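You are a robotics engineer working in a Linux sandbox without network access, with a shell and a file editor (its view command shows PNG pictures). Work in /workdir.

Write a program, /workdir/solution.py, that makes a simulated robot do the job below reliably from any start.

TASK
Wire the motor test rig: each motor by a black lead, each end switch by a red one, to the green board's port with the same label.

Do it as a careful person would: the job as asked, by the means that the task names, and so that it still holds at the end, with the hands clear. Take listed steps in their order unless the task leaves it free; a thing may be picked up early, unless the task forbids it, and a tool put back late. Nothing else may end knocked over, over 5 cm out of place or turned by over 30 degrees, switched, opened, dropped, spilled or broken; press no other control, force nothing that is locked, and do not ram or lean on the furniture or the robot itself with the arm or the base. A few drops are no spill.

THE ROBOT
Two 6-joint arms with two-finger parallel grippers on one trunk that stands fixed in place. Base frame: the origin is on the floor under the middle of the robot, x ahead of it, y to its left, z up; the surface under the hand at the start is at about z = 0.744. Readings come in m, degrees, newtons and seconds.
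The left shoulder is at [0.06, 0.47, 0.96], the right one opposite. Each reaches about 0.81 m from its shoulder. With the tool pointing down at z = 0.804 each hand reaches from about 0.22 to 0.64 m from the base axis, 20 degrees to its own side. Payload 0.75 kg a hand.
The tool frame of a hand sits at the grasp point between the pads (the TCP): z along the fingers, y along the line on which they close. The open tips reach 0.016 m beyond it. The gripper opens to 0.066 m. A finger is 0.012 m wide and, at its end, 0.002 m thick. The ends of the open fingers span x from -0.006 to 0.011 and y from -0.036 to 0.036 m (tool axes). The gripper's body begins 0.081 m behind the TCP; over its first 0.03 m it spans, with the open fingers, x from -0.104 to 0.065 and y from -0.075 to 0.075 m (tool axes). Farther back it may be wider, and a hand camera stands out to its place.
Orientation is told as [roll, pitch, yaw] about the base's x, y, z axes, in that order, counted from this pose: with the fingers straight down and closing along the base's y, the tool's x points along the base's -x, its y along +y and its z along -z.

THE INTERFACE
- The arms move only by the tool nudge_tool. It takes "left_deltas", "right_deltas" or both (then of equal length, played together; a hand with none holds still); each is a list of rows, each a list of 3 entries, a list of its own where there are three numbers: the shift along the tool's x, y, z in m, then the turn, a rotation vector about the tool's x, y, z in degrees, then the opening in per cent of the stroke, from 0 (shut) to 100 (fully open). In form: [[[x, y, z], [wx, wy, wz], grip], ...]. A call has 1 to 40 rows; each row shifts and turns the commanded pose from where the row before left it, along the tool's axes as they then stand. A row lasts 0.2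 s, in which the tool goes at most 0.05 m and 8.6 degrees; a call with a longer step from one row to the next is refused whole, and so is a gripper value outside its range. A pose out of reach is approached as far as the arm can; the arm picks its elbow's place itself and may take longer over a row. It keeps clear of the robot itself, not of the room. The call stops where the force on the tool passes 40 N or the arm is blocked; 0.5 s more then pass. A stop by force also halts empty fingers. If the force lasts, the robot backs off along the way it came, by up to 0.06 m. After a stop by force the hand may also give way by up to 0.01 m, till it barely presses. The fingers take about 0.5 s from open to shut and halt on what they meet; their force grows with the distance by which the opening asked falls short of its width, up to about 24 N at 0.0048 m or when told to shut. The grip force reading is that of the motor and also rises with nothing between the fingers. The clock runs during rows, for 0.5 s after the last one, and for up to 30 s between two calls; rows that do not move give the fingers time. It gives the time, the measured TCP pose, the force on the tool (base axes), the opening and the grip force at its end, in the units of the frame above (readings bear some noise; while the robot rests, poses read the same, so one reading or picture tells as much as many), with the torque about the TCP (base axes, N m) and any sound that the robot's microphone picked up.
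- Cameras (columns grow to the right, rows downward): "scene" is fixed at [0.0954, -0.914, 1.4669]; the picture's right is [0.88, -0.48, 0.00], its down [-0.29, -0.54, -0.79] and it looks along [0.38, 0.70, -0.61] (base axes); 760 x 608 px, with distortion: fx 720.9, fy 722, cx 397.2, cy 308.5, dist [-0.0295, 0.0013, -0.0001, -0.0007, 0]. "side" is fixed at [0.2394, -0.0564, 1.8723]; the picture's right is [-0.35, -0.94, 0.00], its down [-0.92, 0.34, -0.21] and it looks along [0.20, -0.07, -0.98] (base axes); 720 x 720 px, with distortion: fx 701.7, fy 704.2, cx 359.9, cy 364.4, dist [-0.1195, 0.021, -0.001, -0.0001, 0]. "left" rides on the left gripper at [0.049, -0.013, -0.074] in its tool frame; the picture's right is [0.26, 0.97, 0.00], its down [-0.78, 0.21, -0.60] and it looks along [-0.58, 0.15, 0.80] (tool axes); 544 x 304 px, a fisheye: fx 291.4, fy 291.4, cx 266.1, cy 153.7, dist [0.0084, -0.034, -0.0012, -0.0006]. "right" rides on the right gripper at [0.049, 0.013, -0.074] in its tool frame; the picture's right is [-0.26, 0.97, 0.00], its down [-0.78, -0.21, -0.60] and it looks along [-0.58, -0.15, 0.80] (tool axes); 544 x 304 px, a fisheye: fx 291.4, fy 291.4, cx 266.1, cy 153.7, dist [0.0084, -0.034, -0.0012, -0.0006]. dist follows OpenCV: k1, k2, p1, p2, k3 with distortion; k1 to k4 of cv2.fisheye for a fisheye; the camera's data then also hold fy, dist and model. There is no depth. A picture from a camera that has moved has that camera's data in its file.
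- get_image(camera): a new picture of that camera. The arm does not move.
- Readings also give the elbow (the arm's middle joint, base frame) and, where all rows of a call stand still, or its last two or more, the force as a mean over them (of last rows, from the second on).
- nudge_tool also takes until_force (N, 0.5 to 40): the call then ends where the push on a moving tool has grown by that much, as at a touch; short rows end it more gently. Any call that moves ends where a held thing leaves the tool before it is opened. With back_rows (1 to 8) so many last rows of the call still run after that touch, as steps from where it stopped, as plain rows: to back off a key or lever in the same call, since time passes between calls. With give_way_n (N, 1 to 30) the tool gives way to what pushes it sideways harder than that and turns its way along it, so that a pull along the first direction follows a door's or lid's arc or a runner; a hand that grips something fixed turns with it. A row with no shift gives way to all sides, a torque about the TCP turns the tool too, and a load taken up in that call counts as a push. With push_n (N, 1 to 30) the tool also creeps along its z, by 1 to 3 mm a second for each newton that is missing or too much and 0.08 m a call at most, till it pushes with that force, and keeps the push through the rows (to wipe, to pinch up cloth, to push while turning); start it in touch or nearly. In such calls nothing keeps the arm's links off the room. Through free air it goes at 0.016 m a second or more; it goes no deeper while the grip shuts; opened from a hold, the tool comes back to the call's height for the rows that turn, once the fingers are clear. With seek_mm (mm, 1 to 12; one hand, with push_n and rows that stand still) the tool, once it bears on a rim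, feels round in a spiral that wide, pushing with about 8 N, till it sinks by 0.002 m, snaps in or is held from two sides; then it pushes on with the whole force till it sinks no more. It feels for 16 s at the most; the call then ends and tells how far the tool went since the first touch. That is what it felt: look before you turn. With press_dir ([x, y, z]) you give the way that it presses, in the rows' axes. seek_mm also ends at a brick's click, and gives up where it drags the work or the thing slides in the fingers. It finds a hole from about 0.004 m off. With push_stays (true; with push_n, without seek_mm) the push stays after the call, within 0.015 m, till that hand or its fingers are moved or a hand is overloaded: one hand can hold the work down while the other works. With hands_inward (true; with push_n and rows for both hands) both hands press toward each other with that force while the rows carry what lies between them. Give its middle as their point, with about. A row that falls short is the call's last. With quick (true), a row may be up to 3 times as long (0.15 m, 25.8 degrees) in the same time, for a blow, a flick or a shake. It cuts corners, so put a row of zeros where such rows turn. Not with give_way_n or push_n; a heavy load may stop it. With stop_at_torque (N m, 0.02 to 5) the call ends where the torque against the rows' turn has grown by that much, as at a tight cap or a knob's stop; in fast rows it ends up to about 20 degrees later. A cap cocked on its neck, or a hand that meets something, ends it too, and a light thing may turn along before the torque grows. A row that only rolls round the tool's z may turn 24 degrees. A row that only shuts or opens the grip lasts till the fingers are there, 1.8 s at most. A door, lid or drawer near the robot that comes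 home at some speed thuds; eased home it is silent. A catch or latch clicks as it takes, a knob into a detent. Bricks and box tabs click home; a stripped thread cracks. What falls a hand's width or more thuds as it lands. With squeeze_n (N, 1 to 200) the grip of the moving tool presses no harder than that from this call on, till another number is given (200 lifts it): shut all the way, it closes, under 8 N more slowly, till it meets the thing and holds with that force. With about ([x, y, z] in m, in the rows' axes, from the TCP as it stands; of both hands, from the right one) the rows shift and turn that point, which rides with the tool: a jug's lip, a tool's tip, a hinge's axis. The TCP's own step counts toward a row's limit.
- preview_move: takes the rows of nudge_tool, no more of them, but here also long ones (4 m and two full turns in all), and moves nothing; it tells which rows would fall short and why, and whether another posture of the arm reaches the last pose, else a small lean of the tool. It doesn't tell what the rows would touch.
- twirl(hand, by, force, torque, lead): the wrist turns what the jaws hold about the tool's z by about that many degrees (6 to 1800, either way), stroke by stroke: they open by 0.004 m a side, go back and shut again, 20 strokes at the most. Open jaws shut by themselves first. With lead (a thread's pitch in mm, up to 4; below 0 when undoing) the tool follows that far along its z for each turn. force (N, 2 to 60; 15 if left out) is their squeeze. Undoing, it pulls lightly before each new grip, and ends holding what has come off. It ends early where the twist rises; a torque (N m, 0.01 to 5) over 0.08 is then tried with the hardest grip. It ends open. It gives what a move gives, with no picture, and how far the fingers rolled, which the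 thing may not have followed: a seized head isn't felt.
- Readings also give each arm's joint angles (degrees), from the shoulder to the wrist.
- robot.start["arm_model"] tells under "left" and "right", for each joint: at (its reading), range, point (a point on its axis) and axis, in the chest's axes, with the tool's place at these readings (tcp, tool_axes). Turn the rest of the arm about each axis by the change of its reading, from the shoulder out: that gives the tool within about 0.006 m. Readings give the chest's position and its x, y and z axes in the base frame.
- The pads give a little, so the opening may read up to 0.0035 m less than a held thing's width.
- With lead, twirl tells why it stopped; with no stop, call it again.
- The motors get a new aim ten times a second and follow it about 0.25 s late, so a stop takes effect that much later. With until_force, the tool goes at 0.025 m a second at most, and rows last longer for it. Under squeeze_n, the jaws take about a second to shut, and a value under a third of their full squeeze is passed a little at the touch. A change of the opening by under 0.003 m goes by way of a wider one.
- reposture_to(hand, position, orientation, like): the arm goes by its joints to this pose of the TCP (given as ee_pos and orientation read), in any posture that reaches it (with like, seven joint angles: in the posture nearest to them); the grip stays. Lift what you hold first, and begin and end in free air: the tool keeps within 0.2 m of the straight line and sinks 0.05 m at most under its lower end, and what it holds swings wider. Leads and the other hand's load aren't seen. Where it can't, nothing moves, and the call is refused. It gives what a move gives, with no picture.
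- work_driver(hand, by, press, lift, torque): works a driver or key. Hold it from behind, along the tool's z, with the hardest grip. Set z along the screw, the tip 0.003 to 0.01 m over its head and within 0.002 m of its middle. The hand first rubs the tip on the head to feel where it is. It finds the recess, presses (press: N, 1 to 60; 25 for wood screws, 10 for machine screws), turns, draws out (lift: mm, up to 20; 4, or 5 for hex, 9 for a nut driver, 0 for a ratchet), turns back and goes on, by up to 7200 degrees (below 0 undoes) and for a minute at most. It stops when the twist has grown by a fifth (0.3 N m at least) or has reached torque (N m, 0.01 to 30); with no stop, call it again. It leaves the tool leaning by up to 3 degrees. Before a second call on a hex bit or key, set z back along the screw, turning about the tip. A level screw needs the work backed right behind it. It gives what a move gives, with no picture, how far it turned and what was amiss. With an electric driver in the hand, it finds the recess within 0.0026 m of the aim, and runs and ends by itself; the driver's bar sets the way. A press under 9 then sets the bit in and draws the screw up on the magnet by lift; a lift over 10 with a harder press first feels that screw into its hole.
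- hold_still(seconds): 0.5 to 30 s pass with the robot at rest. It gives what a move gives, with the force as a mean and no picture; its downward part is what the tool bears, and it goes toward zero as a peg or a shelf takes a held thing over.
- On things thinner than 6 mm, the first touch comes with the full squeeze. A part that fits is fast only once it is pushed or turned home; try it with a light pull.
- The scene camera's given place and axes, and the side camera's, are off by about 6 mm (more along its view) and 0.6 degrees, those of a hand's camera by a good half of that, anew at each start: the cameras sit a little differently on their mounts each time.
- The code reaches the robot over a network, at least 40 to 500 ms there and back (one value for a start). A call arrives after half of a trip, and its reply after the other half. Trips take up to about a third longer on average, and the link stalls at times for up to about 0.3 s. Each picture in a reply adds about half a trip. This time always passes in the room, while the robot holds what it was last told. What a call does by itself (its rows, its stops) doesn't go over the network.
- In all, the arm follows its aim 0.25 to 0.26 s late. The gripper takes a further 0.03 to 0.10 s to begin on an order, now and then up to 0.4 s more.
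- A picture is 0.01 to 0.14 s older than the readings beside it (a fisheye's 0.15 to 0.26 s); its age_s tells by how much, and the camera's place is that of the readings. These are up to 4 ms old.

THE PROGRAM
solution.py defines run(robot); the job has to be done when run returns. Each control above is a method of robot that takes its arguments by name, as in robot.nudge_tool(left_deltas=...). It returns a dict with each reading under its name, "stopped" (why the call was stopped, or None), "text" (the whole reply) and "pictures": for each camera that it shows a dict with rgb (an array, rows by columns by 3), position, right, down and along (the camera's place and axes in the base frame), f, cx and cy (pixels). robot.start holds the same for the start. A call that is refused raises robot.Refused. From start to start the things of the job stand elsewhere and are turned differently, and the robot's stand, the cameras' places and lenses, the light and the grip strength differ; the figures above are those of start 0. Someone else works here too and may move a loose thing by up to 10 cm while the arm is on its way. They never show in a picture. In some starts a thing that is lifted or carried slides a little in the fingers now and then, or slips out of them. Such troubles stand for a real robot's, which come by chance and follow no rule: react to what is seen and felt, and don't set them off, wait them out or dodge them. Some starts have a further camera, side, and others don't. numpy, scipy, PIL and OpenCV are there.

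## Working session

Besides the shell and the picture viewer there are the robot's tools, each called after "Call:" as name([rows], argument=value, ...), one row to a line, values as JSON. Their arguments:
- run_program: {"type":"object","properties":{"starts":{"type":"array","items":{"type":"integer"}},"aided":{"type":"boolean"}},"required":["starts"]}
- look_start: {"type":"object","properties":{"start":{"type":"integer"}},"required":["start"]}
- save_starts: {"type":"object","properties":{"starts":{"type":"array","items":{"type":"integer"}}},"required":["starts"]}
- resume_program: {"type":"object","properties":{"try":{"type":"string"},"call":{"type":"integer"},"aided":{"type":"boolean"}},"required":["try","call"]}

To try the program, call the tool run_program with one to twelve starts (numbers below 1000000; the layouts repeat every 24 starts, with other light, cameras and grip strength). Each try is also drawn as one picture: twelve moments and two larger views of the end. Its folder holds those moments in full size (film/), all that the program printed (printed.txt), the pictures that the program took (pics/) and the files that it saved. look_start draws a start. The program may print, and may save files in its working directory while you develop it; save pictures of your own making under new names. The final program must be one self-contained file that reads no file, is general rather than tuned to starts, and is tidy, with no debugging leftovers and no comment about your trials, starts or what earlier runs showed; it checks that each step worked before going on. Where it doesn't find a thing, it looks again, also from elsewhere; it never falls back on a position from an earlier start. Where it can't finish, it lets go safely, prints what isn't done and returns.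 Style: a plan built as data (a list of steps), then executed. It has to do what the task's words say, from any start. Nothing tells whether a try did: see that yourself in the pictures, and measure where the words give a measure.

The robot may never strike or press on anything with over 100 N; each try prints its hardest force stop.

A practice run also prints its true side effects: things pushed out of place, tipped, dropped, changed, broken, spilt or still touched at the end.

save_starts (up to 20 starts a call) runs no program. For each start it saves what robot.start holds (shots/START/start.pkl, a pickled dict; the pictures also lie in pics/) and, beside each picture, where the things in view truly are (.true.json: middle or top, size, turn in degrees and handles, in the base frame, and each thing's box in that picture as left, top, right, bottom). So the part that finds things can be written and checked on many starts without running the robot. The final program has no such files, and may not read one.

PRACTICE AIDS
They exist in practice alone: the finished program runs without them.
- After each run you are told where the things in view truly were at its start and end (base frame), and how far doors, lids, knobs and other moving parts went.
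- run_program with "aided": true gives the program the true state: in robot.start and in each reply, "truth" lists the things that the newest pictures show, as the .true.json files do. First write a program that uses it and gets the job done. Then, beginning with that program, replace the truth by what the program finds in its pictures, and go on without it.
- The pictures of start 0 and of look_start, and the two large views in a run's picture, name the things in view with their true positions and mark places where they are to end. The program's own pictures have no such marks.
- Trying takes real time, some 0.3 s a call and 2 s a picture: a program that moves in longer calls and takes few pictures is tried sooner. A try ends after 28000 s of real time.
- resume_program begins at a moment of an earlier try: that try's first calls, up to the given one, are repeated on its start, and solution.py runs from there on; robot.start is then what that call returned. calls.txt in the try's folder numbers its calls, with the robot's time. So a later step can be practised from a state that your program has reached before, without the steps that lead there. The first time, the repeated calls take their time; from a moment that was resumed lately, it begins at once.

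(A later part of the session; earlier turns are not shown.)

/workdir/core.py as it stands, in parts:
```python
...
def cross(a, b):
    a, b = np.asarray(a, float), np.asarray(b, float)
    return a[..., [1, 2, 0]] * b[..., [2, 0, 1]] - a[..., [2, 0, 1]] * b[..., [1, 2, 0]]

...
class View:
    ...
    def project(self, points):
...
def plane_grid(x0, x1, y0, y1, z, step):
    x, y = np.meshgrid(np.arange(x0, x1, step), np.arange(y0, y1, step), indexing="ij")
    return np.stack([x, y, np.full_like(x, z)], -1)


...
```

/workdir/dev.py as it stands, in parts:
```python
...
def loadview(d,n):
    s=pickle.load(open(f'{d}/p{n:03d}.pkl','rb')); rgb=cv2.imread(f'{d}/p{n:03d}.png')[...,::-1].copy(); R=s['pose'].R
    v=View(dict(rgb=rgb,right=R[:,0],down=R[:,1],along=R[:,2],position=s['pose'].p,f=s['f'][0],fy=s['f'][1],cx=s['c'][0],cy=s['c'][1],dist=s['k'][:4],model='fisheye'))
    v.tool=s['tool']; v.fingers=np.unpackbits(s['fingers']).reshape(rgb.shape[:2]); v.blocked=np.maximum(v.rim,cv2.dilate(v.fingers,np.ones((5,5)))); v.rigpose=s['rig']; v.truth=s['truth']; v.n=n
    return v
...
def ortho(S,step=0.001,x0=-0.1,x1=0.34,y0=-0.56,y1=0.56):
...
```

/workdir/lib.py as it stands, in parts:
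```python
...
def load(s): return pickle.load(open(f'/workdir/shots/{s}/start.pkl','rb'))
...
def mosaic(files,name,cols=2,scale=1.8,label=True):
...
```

Call:
run_program(starts=[12,13,14,15,16,17,18,19,20,21,22,23])

```text
start 12: the program crashed; ended at 0 s after 0 calls; force stops 0; side effects: none; picture: runs/018_start12/film.png
truly, at the start (base frame, m): motor lead middle [0.521, 0.022, 0.743]; motor plug middle [0.496, 0.199, 0.745], turned 8.0 degrees; motor plug middle [0.546, -0.154, 0.745], turned 8.0 degrees; motor lead middle [0.514, -0.415, 0.743]; motor plug middle [0.557, -0.243, 0.745], turned -18.0 degrees; motor plug middle [0.497, -0.592, 0.745], turned 3.0 degrees; motor lead middle [0.622, -0.029, 0.743]; motor plug middle [0.579, 0.144, 0.745], turned 14.0 degrees; motor plug middle [0.665, -0.202, 0.745], turned 14.0 degrees; motor lead middle [0.563, -0.471, 0.743]; motor plug middle [0.574, -0.293, 0.745], turned -3.0 degrees; motor plug middle [0.553, -0.649, 0.745], turned -3.0 degrees; switch lead middle [0.479, -0.108, 0.743]; switch plug middle [0.483, 0.056, 0.745], turned -1.0 degrees; switch plug middle [0.475, -0.271, 0.745], turned -2.0 degrees; switch lead middle [0.469, -0.355, 0.746]
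truly, at the end (base frame, m): motor lead middle [0.521, 0.022, 0.743]; motor plug middle [0.496, 0.199, 0.745], turned 8.0 degrees; motor plug middle [0.546, -0.154, 0.745], turned 8.0 degrees; motor lead middle [0.514, -0.415, 0.743]; motor plug middle [0.557, -0.243, 0.745], turned -18.0 degrees; motor plug middle [0.497, -0.592, 0.745], turned 3.0 degrees; motor lead middle [0.622, -0.029, 0.743]; motor plug middle [0.579, 0.144, 0.745], turned 14.0 degrees; motor plug middle [0.665, -0.202, 0.745], turned 14.0 degrees; motor lead middle [0.563, -0.471, 0.743]; motor plug middle [0.574, -0.293, 0.745], turned -3.0 degrees; motor plug middle [0.553, -0.649, 0.745], turned -3.0 degrees; switch lead middle [0.479, -0.108, 0.743]; switch plug middle [0.483, 0.056, 0.745], turned -1.0 degrees; switch plug middle [0.475, -0.271, 0.745], turned -2.0 degrees; switch lead middle [0.469, -0.355, 0.746]
Traceback (most recent call last):
  File "solution.py", line 1, in <module>
    import dev, pickle
ModuleNotFoundError: No module named 'dev'

start 13: the program crashed; ended at 0 s after 0 calls; force stops 0; side effects: none; picture: runs/018_start13/film.png
truly, at the start (base frame, m): motor lead middle [0.431, 0.111, 0.743]; motor plug middle [0.44, 0.29, 0.745], turned -3.0 degrees; motor plug middle [0.423, -0.067, 0.745], turned -3.0 degrees; motor lead middle [0.453, -0.376, 0.744]; motor plug middle [0.574, -0.262, 0.745], turned -68.0 degrees; motor plug middle [0.387, -0.538, 0.745], turned -12.0 degrees; motor lead middle [0.546, 0.096, 0.743]; motor plug middle [0.506, 0.27, 0.745], turned 13.0 degrees; motor plug middle [0.586, -0.078, 0.745], turned 13.0 degrees; motor lead middle [0.455, -0.477, 0.743]; motor plug middle [0.492, -0.306, 0.749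], turned -19.0 degrees; motor plug middle [0.454, -0.655, 0.745], turned 5.0 degrees; switch lead middle [0.475, 0.025, 0.743]; switch plug middle [0.488, 0.188, 0.745], turned -5.0 degrees; switch plug middle [0.462, -0.138, 0.745], turned -5.0 degrees; switch lead middle [0.474, -0.293, 0.743]
truly, at the end (base frame, m): motor lead middle [0.431, 0.111, 0.743]; motor plug middle [0.44, 0.29, 0.745], turned -3.0 degrees; motor plug middle [0.423, -0.067, 0.745], turned -3.0 degrees; motor lead middle [0.453, -0.376, 0.744]; motor plug middle [0.574, -0.262, 0.745], turned -68.0 degrees; motor plug middle [0.387, -0.538, 0.745], turned -12.0 degrees; motor lead middle [0.546, 0.096, 0.743]; motor plug middle [0.506, 0.27, 0.745], turned 13.0 degrees; motor plug middle [0.586, -0.078, 0.745], turned 13.0 degrees; motor lead middle [0.455, -0.477, 0.743]; motor plug middle [0.492, -0.306, 0.749], turned -19.0 degrees; motor plug middle [0.454, -0.655, 0.745], turned 5.0 degrees; switch lead middle [0.475, 0.025, 0.743]; switch plug middle [0.488, 0.188, 0.745], turned -5.0 degrees; switch plug middle [0.462, -0.138, 0.745], turned -5.0 degrees; switch lead middle [0.474, -0.293, 0.743]
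Traceback (most recent call last):
  File "solution.py", line 1, in <module>
    import dev, pickle
ModuleNotFoundError: No module named 'dev'

start 14: the program crashed; ended at 0 s after 0 calls; force stops 0; side effects: none; picture: runs/018_start14/film.png
truly, at the start (base frame, m): motor lead middle [0.52, 0.126, 0.743]; motor plug middle [0.518, 0.304, 0.745], turned 2.0 degrees; motor plug middle [0.513, -0.051, 0.745], turned -1.0 degrees; motor lead middle [0.5, -0.345, 0.743]; motor plug middle [0.521, -0.168, 0.745], turned -7.0 degrees; motor plug middle [0.479, -0.523, 0.745], turned -7.0 degrees; motor lead middle [0.482, 0.163, 0.745]; motor plug middle [0.421, 0.331, 0.745], turned 16.0 degrees; motor plug middle [0.557, 0.001, 0.746], turned 27.0 degrees; motor lead middle [0.577, -0.339, 0.743]; motor plug middle [0.614, -0.164, 0.745], turned -12.0 degrees; motor plug middle [0.54, -0.513, 0.745], turned -12.0 degrees; switch lead middle [0.462, 0.182, 0.743]; switch plug middle [0.474, 0.345, 0.745], turned -4.0 degrees; switch plug middle [0.45, 0.019, 0.745], turned -4.0 degrees; switch lead middle [0.435, -0.242, 0.743]
truly, at the end (base frame, m): motor lead middle [0.52, 0.126, 0.743]; motor plug middle [0.518, 0.304, 0.745], turned 2.0 degrees; motor plug middle [0.513, -0.051, 0.745], turned -1.0 degrees; motor lead middle [0.5, -0.345, 0.743]; motor plug middle [0.521, -0.168, 0.745], turned -7.0 degrees; motor plug middle [0.479, -0.523, 0.745], turned -7.0 degrees; motor lead middle [0.482, 0.163, 0.745]; motor plug middle [0.421, 0.331, 0.745], turned 16.0 degrees; motor plug middle [0.557, 0.001, 0.746], turned 27.0 degrees; motor lead middle [0.577, -0.339, 0.743]; motor plug middle [0.614, -0.164, 0.745], turned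 -12.0 degrees; motor plug middle [0.54, -0.513, 0.745], turned -12.0 degrees; switch lead middle [0.462, 0.182, 0.743]; switch plug middle [0.474, 0.345, 0.745], turned -4.0 degrees; switch plug middle [0.45, 0.019, 0.745], turned -4.0 degrees; switch lead middle [0.435, -0.242, 0.743]
Traceback (most recent call last):
  File "solution.py", line 1, in <module>
    import dev, pickle
ModuleNotFoundError: No module named 'dev'

start 15: the program crashed; ended at 0 s after 0 calls; force stops 0; side effects: none; picture: runs/018_start15/film.png
truly, at the start (base frame, m): motor lead middle [0.507, 0.262, 0.743]; motor plug middle [0.505, 0.441, 0.745], turned 1.0 degrees; motor plug middle [0.51, 0.084, 0.745], turned 1.0 degrees; motor lead middle [0.509, -0.139, 0.743]; motor plug middle [0.498, 0.039, 0.745], turned 4.0 degrees; motor plug middle [0.52, -0.317, 0.745], turned 4.0 degrees; motor lead middle [0.554, 0.303, 0.743]; motor plug middle [0.545, 0.481, 0.745], turned 3.0 degrees; motor plug middle [0.563, 0.124, 0.745], turned 3.0 degrees; motor lead middle [0.535, -0.263, 0.743]; motor plug middle [0.549, -0.085, 0.745], turned -4.0 degrees; motor plug middle [0.521, -0.441, 0.745], turned -4.0 degrees; switch lead middle [0.443, 0.223, 0.743]; switch plug middle [0.43, 0.386, 0.745], turned 5.0 degrees; switch plug middle [0.457, 0.06, 0.745], turned 5.0 degrees; switch lead middle [0.432, -0.183, 0.743]
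truly, at the end (base frame, m): motor lead middle [0.507, 0.262, 0.743]; motor plug middle [0.505, 0.441, 0.745], turned 1.0 degrees; motor plug middle [0.51, 0.084, 0.745], turned 1.0 degrees; motor lead middle [0.509, -0.139, 0.743]; motor plug middle [0.498, 0.039, 0.745], turned 4.0 degrees; motor plug middle [0.52, -0.317, 0.745], turned 4.0 degrees; motor lead middle [0.554, 0.303, 0.743]; motor plug middle [0.545, 0.481, 0.745], turned 3.0 degrees; motor plug middle [0.563, 0.124, 0.745], turned 3.0 degrees; motor lead middle [0.535, -0.263, 0.743]; motor plug middle [0.549, -0.085, 0.745], turned -4.0 degrees; motor plug middle [0.521, -0.441, 0.745], turned -4.0 degrees; switch lead middle [0.443, 0.223, 0.743]; switch plug middle [0.43, 0.386, 0.745], turned 5.0 degrees; switch plug middle [0.457, 0.06, 0.745], turned 5.0 degrees; switch lead middle [0.432, -0.183, 0.743]
Traceback (most recent call last):
  File "solution.py", line 1, in <module>
    import dev, pickle
ModuleNotFoundError: No module named 'dev'

start 16: the program crashed; ended at 0 s after 0 calls; force stops 0; side effects: none; picture: runs/018_start16/film.png
truly, at the start (base frame, m): motor lead middle [0.603, -0.054, 0.743]; motor plug middle [0.609, 0.124, 0.745], turned -2.0 degrees; motor plug middle [0.596, -0.233, 0.745], turned -2.0 degrees; motor lead middle [0.433, -0.51, 0.743]; motor plug middle [0.46, -0.333, 0.745], turned -5.0 degrees; motor plug middle [0.394, -0.684, 0.745], turned -14.0 degrees; motor lead middle [0.53, -0.036, 0.743]; motor plug middle [0.569, 0.138, 0.745], turned -13.0 degrees; motor plug middle [0.49, -0.21, 0.745], turned -13.0 degrees; motor lead middle [0.513, -0.463, 0.743]; motor plug middle [0.481, -0.287, 0.745], turned 11.0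 degrees; motor plug middle [0.544, -0.639, 0.745], turned 10.0 degrees; switch lead middle [0.485, 0.011, 0.743]; switch plug middle [0.448, 0.17, 0.745], turned 13.0 degrees; switch plug middle [0.524, -0.148, 0.746], turned 14.0 degrees; switch lead middle [0.447, -0.319, 0.743]
truly, at the end (base frame, m): motor lead middle [0.603, -0.054, 0.743]; motor plug middle [0.609, 0.124, 0.745], turned -2.0 degrees; motor plug middle [0.596, -0.233, 0.745], turned -2.0 degrees; motor lead middle [0.433, -0.51, 0.743]; motor plug middle [0.46, -0.333, 0.745], turned -5.0 degrees; motor plug middle [0.394, -0.684, 0.745], turned -14.0 degrees; motor lead middle [0.53, -0.036, 0.743]; motor plug middle [0.569, 0.138, 0.745], turned -13.0 degrees; motor plug middle [0.49, -0.21, 0.745], turned -13.0 degrees; motor lead middle [0.513, -0.463, 0.743]; motor plug middle [0.481, -0.287, 0.745], turned 11.0 degrees; motor plug middle [0.544, -0.639, 0.745], turned 10.0 degrees; switch lead middle [0.485, 0.011, 0.743]; switch plug middle [0.448, 0.17, 0.745], turned 13.0 degrees; switch plug middle [0.524, -0.148, 0.746], turned 14.0 degrees; switch lead middle [0.447, -0.319, 0.743]
Traceback (most recent call last):
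  File "solution.py", line 1, in <module>
    import dev, pickle
ModuleNotFoundError: No module named 'dev'

start 17: the program crashed; ended at 0 s after 0 calls; force stops 0; side effects: none; picture: runs/018_start17/film.png
truly, at the start (base frame, m): motor lead middle [0.612, -0.127, 0.743]; motor plug middle [0.611, 0.052, 0.745], turned 1.0 degrees; motor plug middle [0.614, -0.305, 0.745], turned 1.0 degrees; motor lead middle [0.547, -0.378, 0.744]; motor plug middle [0.505, -0.205, 0.745], turned 13.0 degrees; motor plug middle [0.583, -0.552, 0.745], turned 10.0 degrees; motor lead middle [0.494, 0.019, 0.744]; motor plug middle [0.555, 0.187, 0.745], turned -20.0 degrees; motor plug middle [0.431, -0.148, 0.745], turned -20.0 degrees; motor lead middle [0.508, -0.522, 0.747]; motor plug middle [0.397, -0.388, 0.754], turned 54.0 degrees; motor plug middle [0.561, -0.686, 0.745], turned 5.0 degrees; switch lead middle [0.464, -0.057, 0.743]; switch plug middle [0.484, 0.105, 0.745], turned -7.0 degrees; switch plug middle [0.443, -0.219, 0.745], turned -7.0 degrees; switch lead middle [0.538, -0.335, 0.743]
truly, at the end (base frame, m): motor lead middle [0.612, -0.127, 0.743]; motor plug middle [0.611, 0.052, 0.745], turned 1.0 degrees; motor plug middle [0.614, -0.305, 0.745], turned 1.0 degrees; motor lead middle [0.547, -0.378, 0.744]; motor plug middle [0.505, -0.205, 0.745], turned 13.0 degrees; motor plug middle [0.583, -0.552, 0.745], turned 10.0 degrees; motor lead middle [0.494, 0.019, 0.744]; motor plug middle [0.555, 0.187, 0.745], turned -20.0 degrees; motor plug middle [0.431, -0.148, 0.745], turned -20.0 degrees; motor lead middle [0.508, -0.522, 0.747]; motor plug middle [0.397, -0.388, 0.754], turned 54.0 degrees; motor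 plug middle [0.561, -0.686, 0.745], turned 5.0 degrees; switch lead middle [0.464, -0.057, 0.743]; switch plug middle [0.484, 0.105, 0.745], turned -7.0 degrees; switch plug middle [0.443, -0.219, 0.745], turned -7.0 degrees; switch lead middle [0.538, -0.335, 0.743]
Traceback (most recent call last):
  File "solution.py", line 1, in <module>
    import dev, pickle
ModuleNotFoundError: No module named 'dev'

start 18: the program crashed; ended at 0 s after 0 calls; force stops 0; side effects: none; picture: runs/018_start18/film.png
truly, at the start (base frame, m): motor lead middle [0.477, -0.082, 0.743]; motor plug middle [0.48, 0.096, 0.745], turned -1.0 degrees; motor plug middle [0.474, -0.26, 0.745], turned -1.0 degrees; motor lead middle [0.492, -0.346, 0.743]; motor plug middle [0.529, -0.172, 0.745], turned -15.0 degrees; motor plug middle [0.463, -0.523, 0.745], turned -9.0 degrees; motor lead middle [0.587, 0.113, 0.743]; motor plug middle [0.572, 0.291, 0.745], turned 5.0 degrees; motor plug middle [0.602, -0.065, 0.745], turned 5.0 degrees; motor lead middle [0.586, -0.298, 0.743]; motor plug middle [0.64, -0.128, 0.745], turned -17.0 degrees; motor plug middle [0.533, -0.469, 0.745], turned -17.0 degrees; switch lead middle [0.521, -0.016, 0.743]; switch plug middle [0.528, 0.146, 0.745], turned 6.0 degrees; switch plug middle [0.501, -0.177, 0.745], turned -3.0 degrees; switch lead middle [0.49, -0.444, 0.743]
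truly, at the end (base frame, m): motor lead middle [0.477, -0.082, 0.743]; motor plug middle [0.48, 0.096, 0.745], turned -1.0 degrees; motor plug middle [0.474, -0.26, 0.745], turned -1.0 degrees; motor lead middle [0.492, -0.346, 0.743]; motor plug middle [0.529, -0.172, 0.745], turned -15.0 degrees; motor plug middle [0.463, -0.523, 0.745], turned -9.0 degrees; motor lead middle [0.587, 0.113, 0.743]; motor plug middle [0.572, 0.291, 0.745], turned 5.0 degrees; motor plug middle [0.602, -0.065, 0.745], turned 5.0 degrees; motor lead middle [0.586, -0.298, 0.743]; motor plug middle [0.64, -0.128, 0.745], turned -17.0 degrees; motor plug middle [0.533, -0.469, 0.745], turned -17.0 degrees; switch lead middle [0.521, -0.016, 0.743]; switch plug middle [0.528, 0.146, 0.745], turned 6.0 degrees; switch plug middle [0.501, -0.177, 0.745], turned -3.0 degrees; switch lead middle [0.49, -0.444, 0.743]
Traceback (most recent call last):
  File "solution.py", line 1, in <module>
    import dev, pickle
ModuleNotFoundError: No module named 'dev'

start 19: the program crashed; ended at 0 s after 0 calls; force stops 0; side effects: none; picture: runs/018_start19/film.png
truly, at the start (base frame, m): motor lead middle [0.414, 0.104, 0.743]; motor plug middle [0.393, 0.282, 0.745], turned 7.0 degrees; motor plug middle [0.436, -0.073, 0.745], turned 7.0 degrees; motor lead middle [0.449, -0.375, 0.744]; motor plug middle [0.515, -0.209, 0.746], turned -22.0 degrees; motor plug middle [0.383, -0.541, 0.745], turned -22.0 degrees; motor lead middle [0.56, 0.111, 0.743]; motor plug middle [0.596, 0.285, 0.745], turned -12.0 degrees; motor plug middle [0.523, -0.064, 0.745], turned -12.0 degrees; motor lead middle [0.564, -0.313, 0.743]; motor plug middle [0.516, -0.14, 0.745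], turned 15.0 degrees; motor plug middle [0.611, -0.485, 0.745], turned 15.0 degrees; switch lead middle [0.468, 0.124, 0.743]; switch plug middle [0.461, 0.287, 0.745], turned 2.0 degrees; switch plug middle [0.475, -0.04, 0.745], turned 2.0 degrees; switch lead middle [0.478, -0.311, 0.743]
truly, at the end (base frame, m): motor lead middle [0.414, 0.104, 0.743]; motor plug middle [0.393, 0.282, 0.745], turned 7.0 degrees; motor plug middle [0.436, -0.073, 0.745], turned 7.0 degrees; motor lead middle [0.449, -0.375, 0.744]; motor plug middle [0.515, -0.209, 0.746], turned -22.0 degrees; motor plug middle [0.383, -0.541, 0.745], turned -22.0 degrees; motor lead middle [0.56, 0.111, 0.743]; motor plug middle [0.596, 0.285, 0.745], turned -12.0 degrees; motor plug middle [0.523, -0.064, 0.745], turned -12.0 degrees; motor lead middle [0.564, -0.313, 0.743]; motor plug middle [0.516, -0.14, 0.745], turned 15.0 degrees; motor plug middle [0.611, -0.485, 0.745], turned 15.0 degrees; switch lead middle [0.468, 0.124, 0.743]; switch plug middle [0.461, 0.287, 0.745], turned 2.0 degrees; switch plug middle [0.475, -0.04, 0.745], turned 2.0 degrees; switch lead middle [0.478, -0.311, 0.743]
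Traceback (most recent call last):
  File "solution.py", line 1, in <module>
    import dev, pickle
ModuleNotFoundError: No module named 'dev'

start 20: the program crashed; ended at 0 s after 0 calls; force stops 0; side effects: none; picture: runs/018_start20/film.png
truly, at the start (base frame, m): motor lead middle [0.416, 0.329, 0.743]; motor plug middle [0.417, 0.507, 0.745], turned -1.0 degrees; motor plug middle [0.414, 0.15, 0.748], turned -1.0 degrees; motor lead middle [0.596, -0.14, 0.743]; motor plug middle [0.591, 0.038, 0.745], turned 2.0 degrees; motor plug middle [0.601, -0.319, 0.745], turned 2.0 degrees; motor lead middle [0.573, 0.281, 0.743]; motor plug middle [0.533, 0.455, 0.745], turned 13.0 degrees; motor plug middle [0.612, 0.107, 0.745], turned 13.0 degrees; motor lead middle [0.549, -0.22, 0.743]; motor plug middle [0.541, -0.041, 0.745], turned 2.0 degrees; motor plug middle [0.556, -0.398, 0.745], turned 2.0 degrees; switch lead middle [0.422, 0.167, 0.743]; switch plug middle [0.426, 0.331, 0.745], turned -1.0 degrees; switch plug middle [0.418, 0.004, 0.745], turned -1.0 degrees; switch lead middle [0.453, -0.242, 0.743]
truly, at the end (base frame, m): motor lead middle [0.416, 0.329, 0.743]; motor plug middle [0.417, 0.507, 0.745], turned -1.0 degrees; motor plug middle [0.414, 0.15, 0.748], turned -1.0 degrees; motor lead middle [0.596, -0.14, 0.743]; motor plug middle [0.591, 0.038, 0.745], turned 2.0 degrees; motor plug middle [0.601, -0.319, 0.745], turned 2.0 degrees; motor lead middle [0.573, 0.281, 0.743]; motor plug middle [0.533, 0.455, 0.745], turned 13.0 degrees; motor plug middle [0.612, 0.107, 0.745], turned 13.0 degrees; motor lead middle [0.549, -0.22, 0.743]; motor plug middle [0.541, -0.041, 0.745], turned 2.0 degrees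; motor plug middle [0.556, -0.398, 0.745], turned 2.0 degrees; switch lead middle [0.422, 0.167, 0.743]; switch plug middle [0.426, 0.331, 0.745], turned -1.0 degrees; switch plug middle [0.418, 0.004, 0.745], turned -1.0 degrees; switch lead middle [0.453, -0.242, 0.743]
Traceback (most recent call last):
  File "solution.py", line 1, in <module>
    import dev, pickle
ModuleNotFoundError: No module named 'dev'

start 21: the program crashed; ended at 0 s after 0 calls; force stops 0; side effects: none; picture: runs/018_start21/film.png
truly, at the start (base frame, m): motor lead middle [0.481, 0.009, 0.743]; motor plug middle [0.459, 0.186, 0.745], turned 8.0 degrees; motor plug middle [0.5, -0.168, 0.745], turned 9.0 degrees; motor lead middle [0.568, -0.336, 0.743]; motor plug middle [0.607, -0.162, 0.745], turned -13.0 degrees; motor plug middle [0.529, -0.51, 0.745], turned -13.0 degrees; motor lead middle [0.552, -0.065, 0.743]; motor plug middle [0.6, 0.108, 0.745], turned -16.0 degrees; motor plug middle [0.503, -0.236, 0.745], turned -19.0 degrees; motor lead middle [0.613, -0.428, 0.743]; motor plug middle [0.619, -0.25, 0.745], turned -2.0 degrees; motor plug middle [0.607, -0.607, 0.745], turned -2.0 degrees; switch lead middle [0.413, 0.013, 0.743]; switch plug middle [0.408, 0.176, 0.745], turned 2.0 degrees; switch plug middle [0.417, -0.151, 0.745], turned 2.0 degrees; switch lead middle [0.462, -0.382, 0.743]
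truly, at the end (base frame, m): motor lead middle [0.481, 0.009, 0.743]; motor plug middle [0.459, 0.186, 0.745], turned 8.0 degrees; motor plug middle [0.5, -0.168, 0.745], turned 9.0 degrees; motor lead middle [0.568, -0.336, 0.743]; motor plug middle [0.607, -0.162, 0.745], turned -13.0 degrees; motor plug middle [0.529, -0.51, 0.745], turned -13.0 degrees; motor lead middle [0.552, -0.065, 0.743]; motor plug middle [0.6, 0.108, 0.745], turned -16.0 degrees; motor plug middle [0.503, -0.236, 0.745], turned -19.0 degrees; motor lead middle [0.613, -0.428, 0.743]; motor plug middle [0.619, -0.25, 0.745], turned -2.0 degrees; motor plug middle [0.607, -0.607, 0.745], turned -2.0 degrees; switch lead middle [0.413, 0.013, 0.743]; switch plug middle [0.408, 0.176, 0.745], turned 2.0 degrees; switch plug middle [0.417, -0.151, 0.745], turned 2.0 degrees; switch lead middle [0.462, -0.382, 0.743]
Traceback (most recent call last):
  File "solution.py", line 1, in <module>
    import dev, pickle
ModuleNotFoundError: No module named 'dev'

start 22: the program crashed; ended at 0 s after 0 calls; force stops 0; side effects: none; picture: runs/018_start22/film.png
truly, at the start (base frame, m): motor lead middle [0.649, 0.003, 0.743]; motor plug middle [0.676, 0.179, 0.745], turned -14.0 degrees; motor plug middle [0.642, -0.175, 0.745], turned 0.0 degrees; motor lead middle [0.552, -0.362, 0.743]; motor plug middle [0.567, -0.184, 0.745], turned -5.0 degrees; motor plug middle [0.537, -0.54, 0.745], turned -5.0 degrees; motor lead middle [0.62, 0.123, 0.743]; motor plug middle [0.665, 0.296, 0.745], turned -14.0 degrees; motor plug middle [0.575, -0.05, 0.745], turned -15.0 degrees; motor lead middle [0.48, -0.336, 0.744]; motor plug middle [0.508, -0.16, 0.745], turned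 -10.0 degrees; motor plug middle [0.452, -0.513, 0.745], turned -7.0 degrees; switch lead middle [0.501, 0.097, 0.743]; switch plug middle [0.498, 0.26, 0.745], turned 1.0 degrees; switch plug middle [0.504, -0.067, 0.745], turned 1.0 degrees; switch lead middle [0.481, -0.399, 0.743]
truly, at the end (base frame, m): motor lead middle [0.649, 0.003, 0.743]; motor plug middle [0.676, 0.179, 0.745], turned -14.0 degrees; motor plug middle [0.642, -0.175, 0.745], turned 0.0 degrees; motor lead middle [0.552, -0.362, 0.743]; motor plug middle [0.567, -0.184, 0.745], turned -5.0 degrees; motor plug middle [0.537, -0.54, 0.745], turned -5.0 degrees; motor lead middle [0.62, 0.123, 0.743]; motor plug middle [0.665, 0.296, 0.745], turned -14.0 degrees; motor plug middle [0.575, -0.05, 0.745], turned -15.0 degrees; motor lead middle [0.48, -0.336, 0.744]; motor plug middle [0.508, -0.16, 0.745], turned -10.0 degrees; motor plug middle [0.452, -0.513, 0.745], turned -7.0 degrees; switch lead middle [0.501, 0.097, 0.743]; switch plug middle [0.498, 0.26, 0.745], turned 1.0 degrees; switch plug middle [0.504, -0.067, 0.745], turned 1.0 degrees; switch lead middle [0.481, -0.399, 0.743]
Traceback (most recent call last):
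  File "solution.py", line 1, in <module>
    import dev, pickle
ModuleNotFoundError: No module named 'dev'

start 23: the program crashed; ended at 0 s after 0 calls; force stops 0; side effects: none; picture: runs/018_start23/film.png
truly, at the start (base frame, m): motor lead middle [0.479, 0.266, 0.743]; motor plug middle [0.471, 0.445, 0.745], turned 3.0 degrees; motor plug middle [0.488, 0.088, 0.745], turned 3.0 degrees; motor lead middle [0.487, -0.242, 0.743]; motor plug middle [0.516, -0.066, 0.745], turned -9.0 degrees; motor plug middle [0.458, -0.418, 0.745], turned -9.0 degrees; motor lead middle [0.544, 0.257, 0.743]; motor plug middle [0.516, 0.434, 0.745], turned 9.0 degrees; motor plug middle [0.572, 0.081, 0.745], turned 9.0 degrees; motor lead middle [0.595, -0.142, 0.743]; motor plug middle [0.618, 0.035, 0.745], turned -7.0 degrees; motor plug middle [0.573, -0.319, 0.745], turned -7.0 degrees; switch lead middle [0.449, 0.194, 0.743]; switch plug middle [0.455, 0.357, 0.745], turned -2.0 degrees; switch plug middle [0.443, 0.03, 0.745], turned -2.0 degrees; switch lead middle [0.431, -0.241, 0.743]
truly, at the end (base frame, m): motor lead middle [0.479, 0.266, 0.743]; motor plug middle [0.471, 0.445, 0.745], turned 3.0 degrees; motor plug middle [0.488, 0.088, 0.745], turned 3.0 degrees; motor lead middle [0.487, -0.242, 0.743]; motor plug middle [0.516, -0.066, 0.745], turned -9.0 degrees; motor plug middle [0.458, -0.418, 0.745], turned -9.0 degrees; motor lead middle [0.544, 0.257, 0.743]; motor plug middle [0.516, 0.434, 0.745], turned 9.0 degrees; motor plug middle [0.572, 0.081, 0.745], turned 9.0 degrees; motor lead middle [0.595, -0.142, 0.743]; motor plug middle [0.618, 0.035, 0.745], turned -7.0 degrees; motor plug middle [0.573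, -0.319, 0.745], turned -7.0 degrees; switch lead middle [0.449, 0.194, 0.743]; switch plug middle [0.455, 0.357, 0.745], turned -2.0 degrees; switch plug middle [0.443, 0.03, 0.745], turned -2.0 degrees; switch lead middle [0.431, -0.241, 0.743]
Traceback (most recent call last):
  File "solution.py", line 1, in <module>
    import dev, pickle
ModuleNotFoundError: No module named 'dev'
```

```bash
cd /workdir; sed -i '1i import sys; sys.path.insert(0,"/workdir")' solution.py; rm -rf runs/018*; cat > build.sh <<'E'
cd /workdir; cat parts/p*.py > core.py; python3 -m pyflakes core.py 2>/dev/null | head; cd /tmp; python3 -c "import runpy; runpy.run_path('/workdir/solution.py')['run']" && echo ok
E
sh build.sh; python3 -c "import pyflakes"
```

```text
ok
Traceback (most recent call last):
  File "<string>", line 1, in <module>
    import pyflakes
ModuleNotFoundError: No module named 'pyflakes'
```

Call:
run_program(starts=[3,12,13,14,16,17,20,21,22])

```text
start 3: the program ran to its end; ended at 120 s after 42 calls; force stops 0; side effects: none; picture: runs/019_start3/film.png
truly, at the start (base frame, m): motor lead middle [0.547, 0.121, 0.743]; motor plug middle [0.614, 0.285, 0.745], turned -20.0 degrees; motor plug middle [0.503, -0.048, 0.745], turned -3.0 degrees; motor lead middle [0.46, -0.194, 0.743]; motor plug middle [0.415, -0.021, 0.745], turned 13.0 degrees; motor plug middle [0.508, -0.366, 0.745], turned 15.0 degrees; motor lead middle [0.542, 0.144, 0.744]; motor plug middle [0.536, 0.322, 0.745], turned -8.0 degrees; motor plug middle [0.582, -0.028, 0.745], turned 16.0 degrees; motor lead middle [0.559, -0.234, 0.743]; motor plug middle [0.538, -0.056, 0.745], turned 7.0 degrees; motor plug middle [0.58, -0.411, 0.745], turned 7.0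 degrees; switch lead middle [0.439, 0.176, 0.743]; switch plug middle [0.42, 0.338, 0.745], turned 7.0 degrees; switch plug middle [0.458, 0.014, 0.745], turned 7.0 degrees; switch lead middle [0.442, -0.319, 0.743]
truly, at the end (base frame, m): motor lead middle [0.547, 0.121, 0.743]; motor plug middle [0.614, 0.285, 0.745], turned -20.0 degrees; motor plug middle [0.503, -0.048, 0.745], turned -3.0 degrees; motor lead middle [0.46, -0.194, 0.743]; motor plug middle [0.415, -0.021, 0.745], turned 13.0 degrees; motor plug middle [0.508, -0.366, 0.745], turned 15.0 degrees; motor lead middle [0.542, 0.144, 0.744]; motor plug middle [0.536, 0.322, 0.745], turned -8.0 degrees; motor plug middle [0.582, -0.028, 0.745], turned 16.0 degrees; motor lead middle [0.559, -0.234, 0.743]; motor plug middle [0.538, -0.056, 0.745], turned 7.0 degrees; motor plug middle [0.58, -0.411, 0.745], turned 7.0 degrees; switch lead middle [0.439, 0.176, 0.743]; switch plug middle [0.42, 0.338, 0.745], turned 7.0 degrees; switch plug middle [0.458, 0.014, 0.745], turned 7.0 degrees; switch lead middle [0.442, -0.319, 0.743]

start 12: the program ran to its end; ended at 114 s after 37 calls; force stops 0; side effects: none; picture: runs/019_start12/film.png
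truly, at the start (base frame, m): motor lead middle [0.521, 0.022, 0.743]; motor plug middle [0.496, 0.199, 0.745], turned 8.0 degrees; motor plug middle [0.546, -0.154, 0.745], turned 8.0 degrees; motor lead middle [0.514, -0.415, 0.743]; motor plug middle [0.557, -0.243, 0.745], turned -18.0 degrees; motor plug middle [0.497, -0.592, 0.745], turned 3.0 degrees; motor lead middle [0.622, -0.029, 0.743]; motor plug middle [0.579, 0.144, 0.745], turned 14.0 degrees; motor plug middle [0.665, -0.202, 0.745], turned 14.0 degrees; motor lead middle [0.563, -0.471, 0.743]; motor plug middle [0.574, -0.293, 0.745], turned -3.0 degrees; motor plug middle [0.553, -0.649, 0.745], turned -3.0 degrees; switch lead middle [0.479, -0.108, 0.743]; switch plug middle [0.483, 0.056, 0.745], turned -1.0 degrees; switch plug middle [0.475, -0.271, 0.745], turned -2.0 degrees; switch lead middle [0.469, -0.355, 0.746]
truly, at the end (base frame, m): motor lead middle [0.521, 0.022, 0.743]; motor plug middle [0.496, 0.199, 0.745], turned 8.0 degrees; motor plug middle [0.546, -0.154, 0.745], turned 8.0 degrees; motor lead middle [0.514, -0.415, 0.743]; motor plug middle [0.557, -0.243, 0.745], turned -18.0 degrees; motor plug middle [0.497, -0.592, 0.745], turned 3.0 degrees; motor lead middle [0.622, -0.029, 0.743]; motor plug middle [0.579, 0.144, 0.745], turned 14.0 degrees; motor plug middle [0.665, -0.202, 0.745], turned 14.0 degrees; motor lead middle [0.563, -0.471, 0.743]; motor plug middle [0.574, -0.293, 0.745], turned -3.0 degrees; motor plug middle [0.553, -0.649, 0.745], turned -3.0 degrees; switch lead middle [0.479, -0.108, 0.743]; switch plug middle [0.483, 0.056, 0.745], turned -1.0 degrees; switch plug middle [0.475, -0.271, 0.745], turned -2.0 degrees; switch lead middle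 [0.469, -0.355, 0.746]

start 13: the program ran to its end; ended at 106 s after 39 calls; force stops 0; side effects: none; picture: runs/019_start13/film.png
truly, at the start (base frame, m): motor lead middle [0.431, 0.111, 0.743]; motor plug middle [0.44, 0.29, 0.745], turned -3.0 degrees; motor plug middle [0.423, -0.067, 0.745], turned -3.0 degrees; motor lead middle [0.453, -0.376, 0.744]; motor plug middle [0.574, -0.262, 0.745], turned -68.0 degrees; motor plug middle [0.387, -0.538, 0.745], turned -12.0 degrees; motor lead middle [0.546, 0.096, 0.743]; motor plug middle [0.506, 0.27, 0.745], turned 13.0 degrees; motor plug middle [0.586, -0.078, 0.745], turned 13.0 degrees; motor lead middle [0.455, -0.477, 0.743]; motor plug middle [0.492, -0.306, 0.749], turned -19.0 degrees; motor plug middle [0.454, -0.655, 0.745], turned 5.0 degrees; switch lead middle [0.475, 0.025, 0.743]; switch plug middle [0.488, 0.188, 0.745], turned -5.0 degrees; switch plug middle [0.462, -0.138, 0.745], turned -5.0 degrees; switch lead middle [0.474, -0.293, 0.743]
truly, at the end (base frame, m): motor lead middle [0.431, 0.111, 0.743]; motor plug middle [0.44, 0.29, 0.745], turned -3.0 degrees; motor plug middle [0.423, -0.067, 0.745], turned -3.0 degrees; motor lead middle [0.453, -0.376, 0.744]; motor plug middle [0.574, -0.262, 0.745], turned -68.0 degrees; motor plug middle [0.387, -0.538, 0.745], turned -12.0 degrees; motor lead middle [0.546, 0.096, 0.743]; motor plug middle [0.506, 0.27, 0.745], turned 13.0 degrees; motor plug middle [0.586, -0.078, 0.745], turned 13.0 degrees; motor lead middle [0.455, -0.477, 0.743]; motor plug middle [0.492, -0.306, 0.749], turned -19.0 degrees; motor plug middle [0.454, -0.655, 0.745], turned 5.0 degrees; switch lead middle [0.475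, 0.025, 0.743]; switch plug middle [0.488, 0.188, 0.745], turned -5.0 degrees; switch plug middle [0.462, -0.138, 0.745], turned -5.0 degrees; switch lead middle [0.474, -0.293, 0.743]

start 14: the program ran to its end; ended at 102 s after 40 calls; force stops 0; side effects: none; picture: runs/019_start14/film.png
truly, at the start (base frame, m): motor lead middle [0.52, 0.126, 0.743]; motor plug middle [0.518, 0.304, 0.745], turned 2.0 degrees; motor plug middle [0.513, -0.051, 0.745], turned -1.0 degrees; motor lead middle [0.5, -0.345, 0.743]; motor plug middle [0.521, -0.168, 0.745], turned -7.0 degrees; motor plug middle [0.479, -0.523, 0.745], turned -7.0 degrees; motor lead middle [0.482, 0.163, 0.745]; motor plug middle [0.421, 0.331, 0.745], turned 16.0 degrees; motor plug middle [0.557, 0.001, 0.746], turned 27.0 degrees; motor lead middle [0.577, -0.339, 0.743]; motor plug middle [0.614, -0.164, 0.745], turned -12.0 degrees; motor plug middle [0.54, -0.513, 0.745], turned -12.0 degrees; switch lead middle [0.462, 0.182, 0.743]; switch plug middle [0.474, 0.345, 0.745], turned -4.0 degrees; switch plug middle [0.45, 0.019, 0.745], turned -4.0 degrees; switch lead middle [0.435, -0.242, 0.743]
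truly, at the end (base frame, m): motor lead middle [0.52, 0.126, 0.743]; motor plug middle [0.518, 0.304, 0.745], turned 2.0 degrees; motor plug middle [0.513, -0.051, 0.745], turned -1.0 degrees; motor lead middle [0.5, -0.345, 0.743]; motor plug middle [0.521, -0.168, 0.745], turned -7.0 degrees; motor plug middle [0.479, -0.523, 0.745], turned -7.0 degrees; motor lead middle [0.482, 0.163, 0.745]; motor plug middle [0.421, 0.331, 0.745], turned 16.0 degrees; motor plug middle [0.557, 0.001, 0.746], turned 27.0 degrees; motor lead middle [0.577, -0.339, 0.743]; motor plug middle [0.614, -0.164, 0.745], turned -12.0 degrees; motor plug middle [0.54, -0.513, 0.745], turned -12.0 degrees; switch lead middle [0.462, 0.182, 0.743]; switch plug middle [0.474, 0.345, 0.745], turned -4.0 degrees; switch plug middle [0.45, 0.019, 0.745], turned -4.0 degrees; switch lead middle [0.435, -0.242, 0.743]

start 16: the program ran to its end; ended at 100 s after 37 calls; force stops 0; side effects: none; picture: runs/019_start16/film.png
truly, at the start (base frame, m): motor lead middle [0.603, -0.054, 0.743]; motor plug middle [0.609, 0.124, 0.745], turned -2.0 degrees; motor plug middle [0.596, -0.233, 0.745], turned -2.0 degrees; motor lead middle [0.433, -0.51, 0.743]; motor plug middle [0.46, -0.333, 0.745], turned -5.0 degrees; motor plug middle [0.394, -0.684, 0.745], turned -14.0 degrees; motor lead middle [0.53, -0.036, 0.743]; motor plug middle [0.569, 0.138, 0.745], turned -13.0 degrees; motor plug middle [0.49, -0.21, 0.745], turned -13.0 degrees; motor lead middle [0.513, -0.463, 0.743]; motor plug middle [0.481, -0.287, 0.745], turned 11.0 degrees; motor plug middle [0.544, -0.639, 0.745], turned 10.0 degrees; switch lead middle [0.485, 0.011, 0.743]; switch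 plug middle [0.448, 0.17, 0.745], turned 13.0 degrees; switch plug middle [0.524, -0.148, 0.746], turned 14.0 degrees; switch lead middle [0.447, -0.319, 0.743]
truly, at the end (base frame, m): motor lead middle [0.603, -0.054, 0.743]; motor plug middle [0.609, 0.124, 0.745], turned -2.0 degrees; motor plug middle [0.596, -0.233, 0.745], turned -2.0 degrees; motor lead middle [0.433, -0.51, 0.743]; motor plug middle [0.46, -0.333, 0.745], turned -5.0 degrees; motor plug middle [0.394, -0.684, 0.745], turned -14.0 degrees; motor lead middle [0.53, -0.036, 0.743]; motor plug middle [0.569, 0.138, 0.745], turned -13.0 degrees; motor plug middle [0.49, -0.21, 0.745], turned -13.0 degrees; motor lead middle [0.513, -0.463, 0.743]; motor plug middle [0.481, -0.287, 0.745], turned 11.0 degrees; motor plug middle [0.544, -0.639, 0.745], turned 10.0 degrees; switch lead middle [0.485, 0.011, 0.743]; switch plug middle [0.448, 0.17, 0.745], turned 13.0 degrees; switch plug middle [0.524, -0.148, 0.746], turned 14.0 degrees; switch lead middle [0.447, -0.319, 0.743]

start 17: the program ran to its end; ended at 109 s after 41 calls; force stops 0; side effects: none; picture: runs/019_start17/film.png
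truly, at the start (base frame, m): motor lead middle [0.612, -0.127, 0.743]; motor plug middle [0.611, 0.052, 0.745], turned 1.0 degrees; motor plug middle [0.614, -0.305, 0.745], turned 1.0 degrees; motor lead middle [0.547, -0.378, 0.744]; motor plug middle [0.505, -0.205, 0.745], turned 13.0 degrees; motor plug middle [0.583, -0.552, 0.745], turned 10.0 degrees; motor lead middle [0.494, 0.019, 0.744]; motor plug middle [0.555, 0.187, 0.745], turned -20.0 degrees; motor plug middle [0.431, -0.148, 0.745], turned -20.0 degrees; motor lead middle [0.508, -0.522, 0.747]; motor plug middle [0.397, -0.388, 0.754], turned 54.0 degrees; motor plug middle [0.561, -0.686, 0.745], turned 5.0 degrees; switch lead middle [0.464, -0.057, 0.743]; switch plug middle [0.484, 0.105, 0.745], turned -7.0 degrees; switch plug middle [0.443, -0.219, 0.745], turned -7.0 degrees; switch lead middle [0.538, -0.335, 0.743]
truly, at the end (base frame, m): motor lead middle [0.612, -0.127, 0.743]; motor plug middle [0.611, 0.052, 0.745], turned 1.0 degrees; motor plug middle [0.614, -0.305, 0.745], turned 1.0 degrees; motor lead middle [0.547, -0.378, 0.744]; motor plug middle [0.505, -0.205, 0.745], turned 13.0 degrees; motor plug middle [0.583, -0.552, 0.745], turned 10.0 degrees; motor lead middle [0.494, 0.019, 0.744]; motor plug middle [0.555, 0.187, 0.745], turned -20.0 degrees; motor plug middle [0.431, -0.148, 0.745], turned -20.0 degrees; motor lead middle [0.508, -0.522, 0.747]; motor plug middle [0.397, -0.388, 0.754], turned 54.0 degrees; motor plug middle [0.561, -0.686, 0.745], turned 5.0 degrees; switch lead middle [0.464, -0.057, 0.743]; switch plug middle [0.484, 0.105, 0.745], turned -7.0 degrees; switch plug middle [0.443, -0.219, 0.745], turned -7.0 degrees; switch lead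 middle [0.538, -0.335, 0.743]

start 20: the program ran to its end; ended at 78 s after 34 calls; force stops 0; side effects: none; picture: runs/019_start20/film.png
truly, at the start (base frame, m): motor lead middle [0.416, 0.329, 0.743]; motor plug middle [0.417, 0.507, 0.745], turned -1.0 degrees; motor plug middle [0.414, 0.15, 0.748], turned -1.0 degrees; motor lead middle [0.596, -0.14, 0.743]; motor plug middle [0.591, 0.038, 0.745], turned 2.0 degrees; motor plug middle [0.601, -0.319, 0.745], turned 2.0 degrees; motor lead middle [0.573, 0.281, 0.743]; motor plug middle [0.533, 0.455, 0.745], turned 13.0 degrees; motor plug middle [0.612, 0.107, 0.745], turned 13.0 degrees; motor lead middle [0.549, -0.22, 0.743]; motor plug middle [0.541, -0.041, 0.745], turned 2.0 degrees; motor plug middle [0.556, -0.398, 0.745], turned 2.0 degrees; switch lead middle [0.422, 0.167, 0.743]; switch plug middle [0.426, 0.331, 0.745], turned -1.0 degrees; switch plug middle [0.418, 0.004, 0.745], turned -1.0 degrees; switch lead middle [0.453, -0.242, 0.743]
truly, at the end (base frame, m): motor lead middle [0.416, 0.329, 0.743]; motor plug middle [0.417, 0.507, 0.745], turned -1.0 degrees; motor plug middle [0.414, 0.15, 0.748], turned -1.0 degrees; motor lead middle [0.596, -0.14, 0.743]; motor plug middle [0.591, 0.038, 0.745], turned 2.0 degrees; motor plug middle [0.601, -0.319, 0.745], turned 2.0 degrees; motor lead middle [0.573, 0.281, 0.743]; motor plug middle [0.533, 0.455, 0.745], turned 13.0 degrees; motor plug middle [0.612, 0.107, 0.745], turned 13.0 degrees; motor lead middle [0.549, -0.22, 0.743]; motor plug middle [0.541, -0.041, 0.745], turned 2.0 degrees; motor plug middle [0.556, -0.398, 0.745], turned 2.0 degrees; switch lead middle [0.422, 0.167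, 0.743]; switch plug middle [0.426, 0.331, 0.745], turned -1.0 degrees; switch plug middle [0.418, 0.004, 0.745], turned -1.0 degrees; switch lead middle [0.453, -0.242, 0.743]

start 21: the program ran to its end; ended at 85 s after 34 calls; force stops 0; side effects: none; picture: runs/019_start21/film.png
truly, at the start (base frame, m): motor lead middle [0.481, 0.009, 0.743]; motor plug middle [0.459, 0.186, 0.745], turned 8.0 degrees; motor plug middle [0.5, -0.168, 0.745], turned 9.0 degrees; motor lead middle [0.568, -0.336, 0.743]; motor plug middle [0.607, -0.162, 0.745], turned -13.0 degrees; motor plug middle [0.529, -0.51, 0.745], turned -13.0 degrees; motor lead middle [0.552, -0.065, 0.743]; motor plug middle [0.6, 0.108, 0.745], turned -16.0 degrees; motor plug middle [0.503, -0.236, 0.745], turned -19.0 degrees; motor lead middle [0.613, -0.428, 0.743]; motor plug middle [0.619, -0.25, 0.745], turned -2.0 degrees; motor plug middle [0.607, -0.607, 0.745], turned -2.0 degrees; switch lead middle [0.413, 0.013, 0.743]; switch plug middle [0.408, 0.176, 0.745], turned 2.0 degrees; switch plug middle [0.417, -0.151, 0.745], turned 2.0 degrees; switch lead middle [0.462, -0.382, 0.743]
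truly, at the end (base frame, m): motor lead middle [0.481, 0.009, 0.743]; motor plug middle [0.459, 0.186, 0.745], turned 8.0 degrees; motor plug middle [0.5, -0.168, 0.745], turned 9.0 degrees; motor lead middle [0.568, -0.336, 0.743]; motor plug middle [0.607, -0.162, 0.745], turned -13.0 degrees; motor plug middle [0.529, -0.51, 0.745], turned -13.0 degrees; motor lead middle [0.552, -0.065, 0.743]; motor plug middle [0.6, 0.108, 0.745], turned -16.0 degrees; motor plug middle [0.503, -0.236, 0.745], turned -19.0 degrees; motor lead middle [0.613, -0.428, 0.743]; motor plug middle [0.619, -0.25, 0.745], turned -2.0 degrees; motor plug middle [0.607, -0.607, 0.745], turned -2.0 degrees; switch lead middle [0.413, 0.013, 0.743]; switch plug middle [0.408, 0.176, 0.745], turned 2.0 degrees; switch plug middle [0.417, -0.151, 0.745], turned 2.0 degrees; switch lead middle [0.462, -0.382, 0.743]

start 22: the program ran to its end; ended at 108 s after 39 calls; force stops 0; side effects: none; picture: runs/019_start22/film.png
truly, at the start (base frame, m): motor lead middle [0.649, 0.003, 0.743]; motor plug middle [0.676, 0.179, 0.745], turned -14.0 degrees; motor plug middle [0.642, -0.175, 0.745], turned 0.0 degrees; motor lead middle [0.552, -0.362, 0.743]; motor plug middle [0.567, -0.184, 0.745], turned -5.0 degrees; motor plug middle [0.537, -0.54, 0.745], turned -5.0 degrees; motor lead middle [0.62, 0.123, 0.743]; motor plug middle [0.665, 0.296, 0.745], turned -14.0 degrees; motor plug middle [0.575, -0.05, 0.745], turned -15.0 degrees; motor lead middle [0.48, -0.336, 0.744]; motor plug middle [0.508, -0.16, 0.745], turned -10.0 degrees; motor plug middle [0.452, -0.513, 0.745], turned -7.0 degrees; switch lead middle [0.501, 0.097, 0.743]; switch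 plug middle [0.498, 0.26, 0.745], turned 1.0 degrees; switch plug middle [0.504, -0.067, 0.745], turned 1.0 degrees; switch lead middle [0.481, -0.399, 0.743]
truly, at the end (base frame, m): motor lead middle [0.649, 0.003, 0.743]; motor plug middle [0.676, 0.179, 0.745], turned -14.0 degrees; motor plug middle [0.642, -0.175, 0.745], turned 0.0 degrees; motor lead middle [0.552, -0.362, 0.743]; motor plug middle [0.567, -0.184, 0.745], turned -5.0 degrees; motor plug middle [0.537, -0.54, 0.745], turned -5.0 degrees; motor lead middle [0.62, 0.123, 0.743]; motor plug middle [0.665, 0.296, 0.745], turned -14.0 degrees; motor plug middle [0.575, -0.05, 0.745], turned -15.0 degrees; motor lead middle [0.48, -0.336, 0.744]; motor plug middle [0.508, -0.16, 0.745], turned -10.0 degrees; motor plug middle [0.452, -0.513, 0.745], turned -7.0 degrees; switch lead middle [0.501, 0.097, 0.743]; switch plug middle [0.498, 0.26, 0.745], turned 1.0 degrees; switch plug middle [0.504, -0.067, 0.745], turned 1.0 degrees; switch lead middle [0.481, -0.399, 0.743]
```

```bash
cd /workdir; cat > t6.py <<'E'
from dev import *
from lib import *
ims=[];o=[]
for d in sorted(glob.glob('runs/019*')):
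    D=pickle.load(open(d+'/cross.pkl','rb')); print(d,len(D['plugs']),sum(p.mate is not None for p in D['plugs']),[(k,ns) for c,k,ns in D['cross']])
    for c,k,ns in D['cross']:
        for n in ns if k==2 else []:
            v=loadview(d,n); g=c+plane_grid(-0.03,0.03,-0.045,0.045,0,0.0002)[::-1,::-1]
            im=cv2.remap(v.rgb,v.project(g).astype(np.float32),None,cv2.INTER_CUBIC); im=(255*np.clip(im/140.,0,1)**0.8).astype(np.uint8); cv2.putText(im,f'{d[-2:]} {n}',(3,15),0,0.5,(255,0,0)); ims.append(im)
    class S: pass
    S.views=[loadview(d,n) for n in D['views']]; S.rig=S.views[-1].rigpose; S.plugs=D['plugs']; o.append(ortho(S,0.0012,x0=0.02))
mosaic(ims,'m',cols=4,scale=1); mosaic(o,'m1',cols=2,scale=1)
E
python3 t6.py
```

```text
runs/019_start12 12 12 [(0, [37])]
runs/019_start13 12 12 [(1, [37]), (1, [39])]
runs/019_start14 12 12 [(2, [36, 38]), (1, [40])]
runs/019_start16 12 12 [(1, [37])]
runs/019_start17 12 12 [(1, [37]), (1, [39]), (1, [41])]
runs/019_start20 12 12 []
runs/019_start21 13 12 []
runs/019_start22 12 12 [(1, [37]), (1, [39])]
runs/019_start3 12 12 [(1, [37]), (2, [40, 42])]
```

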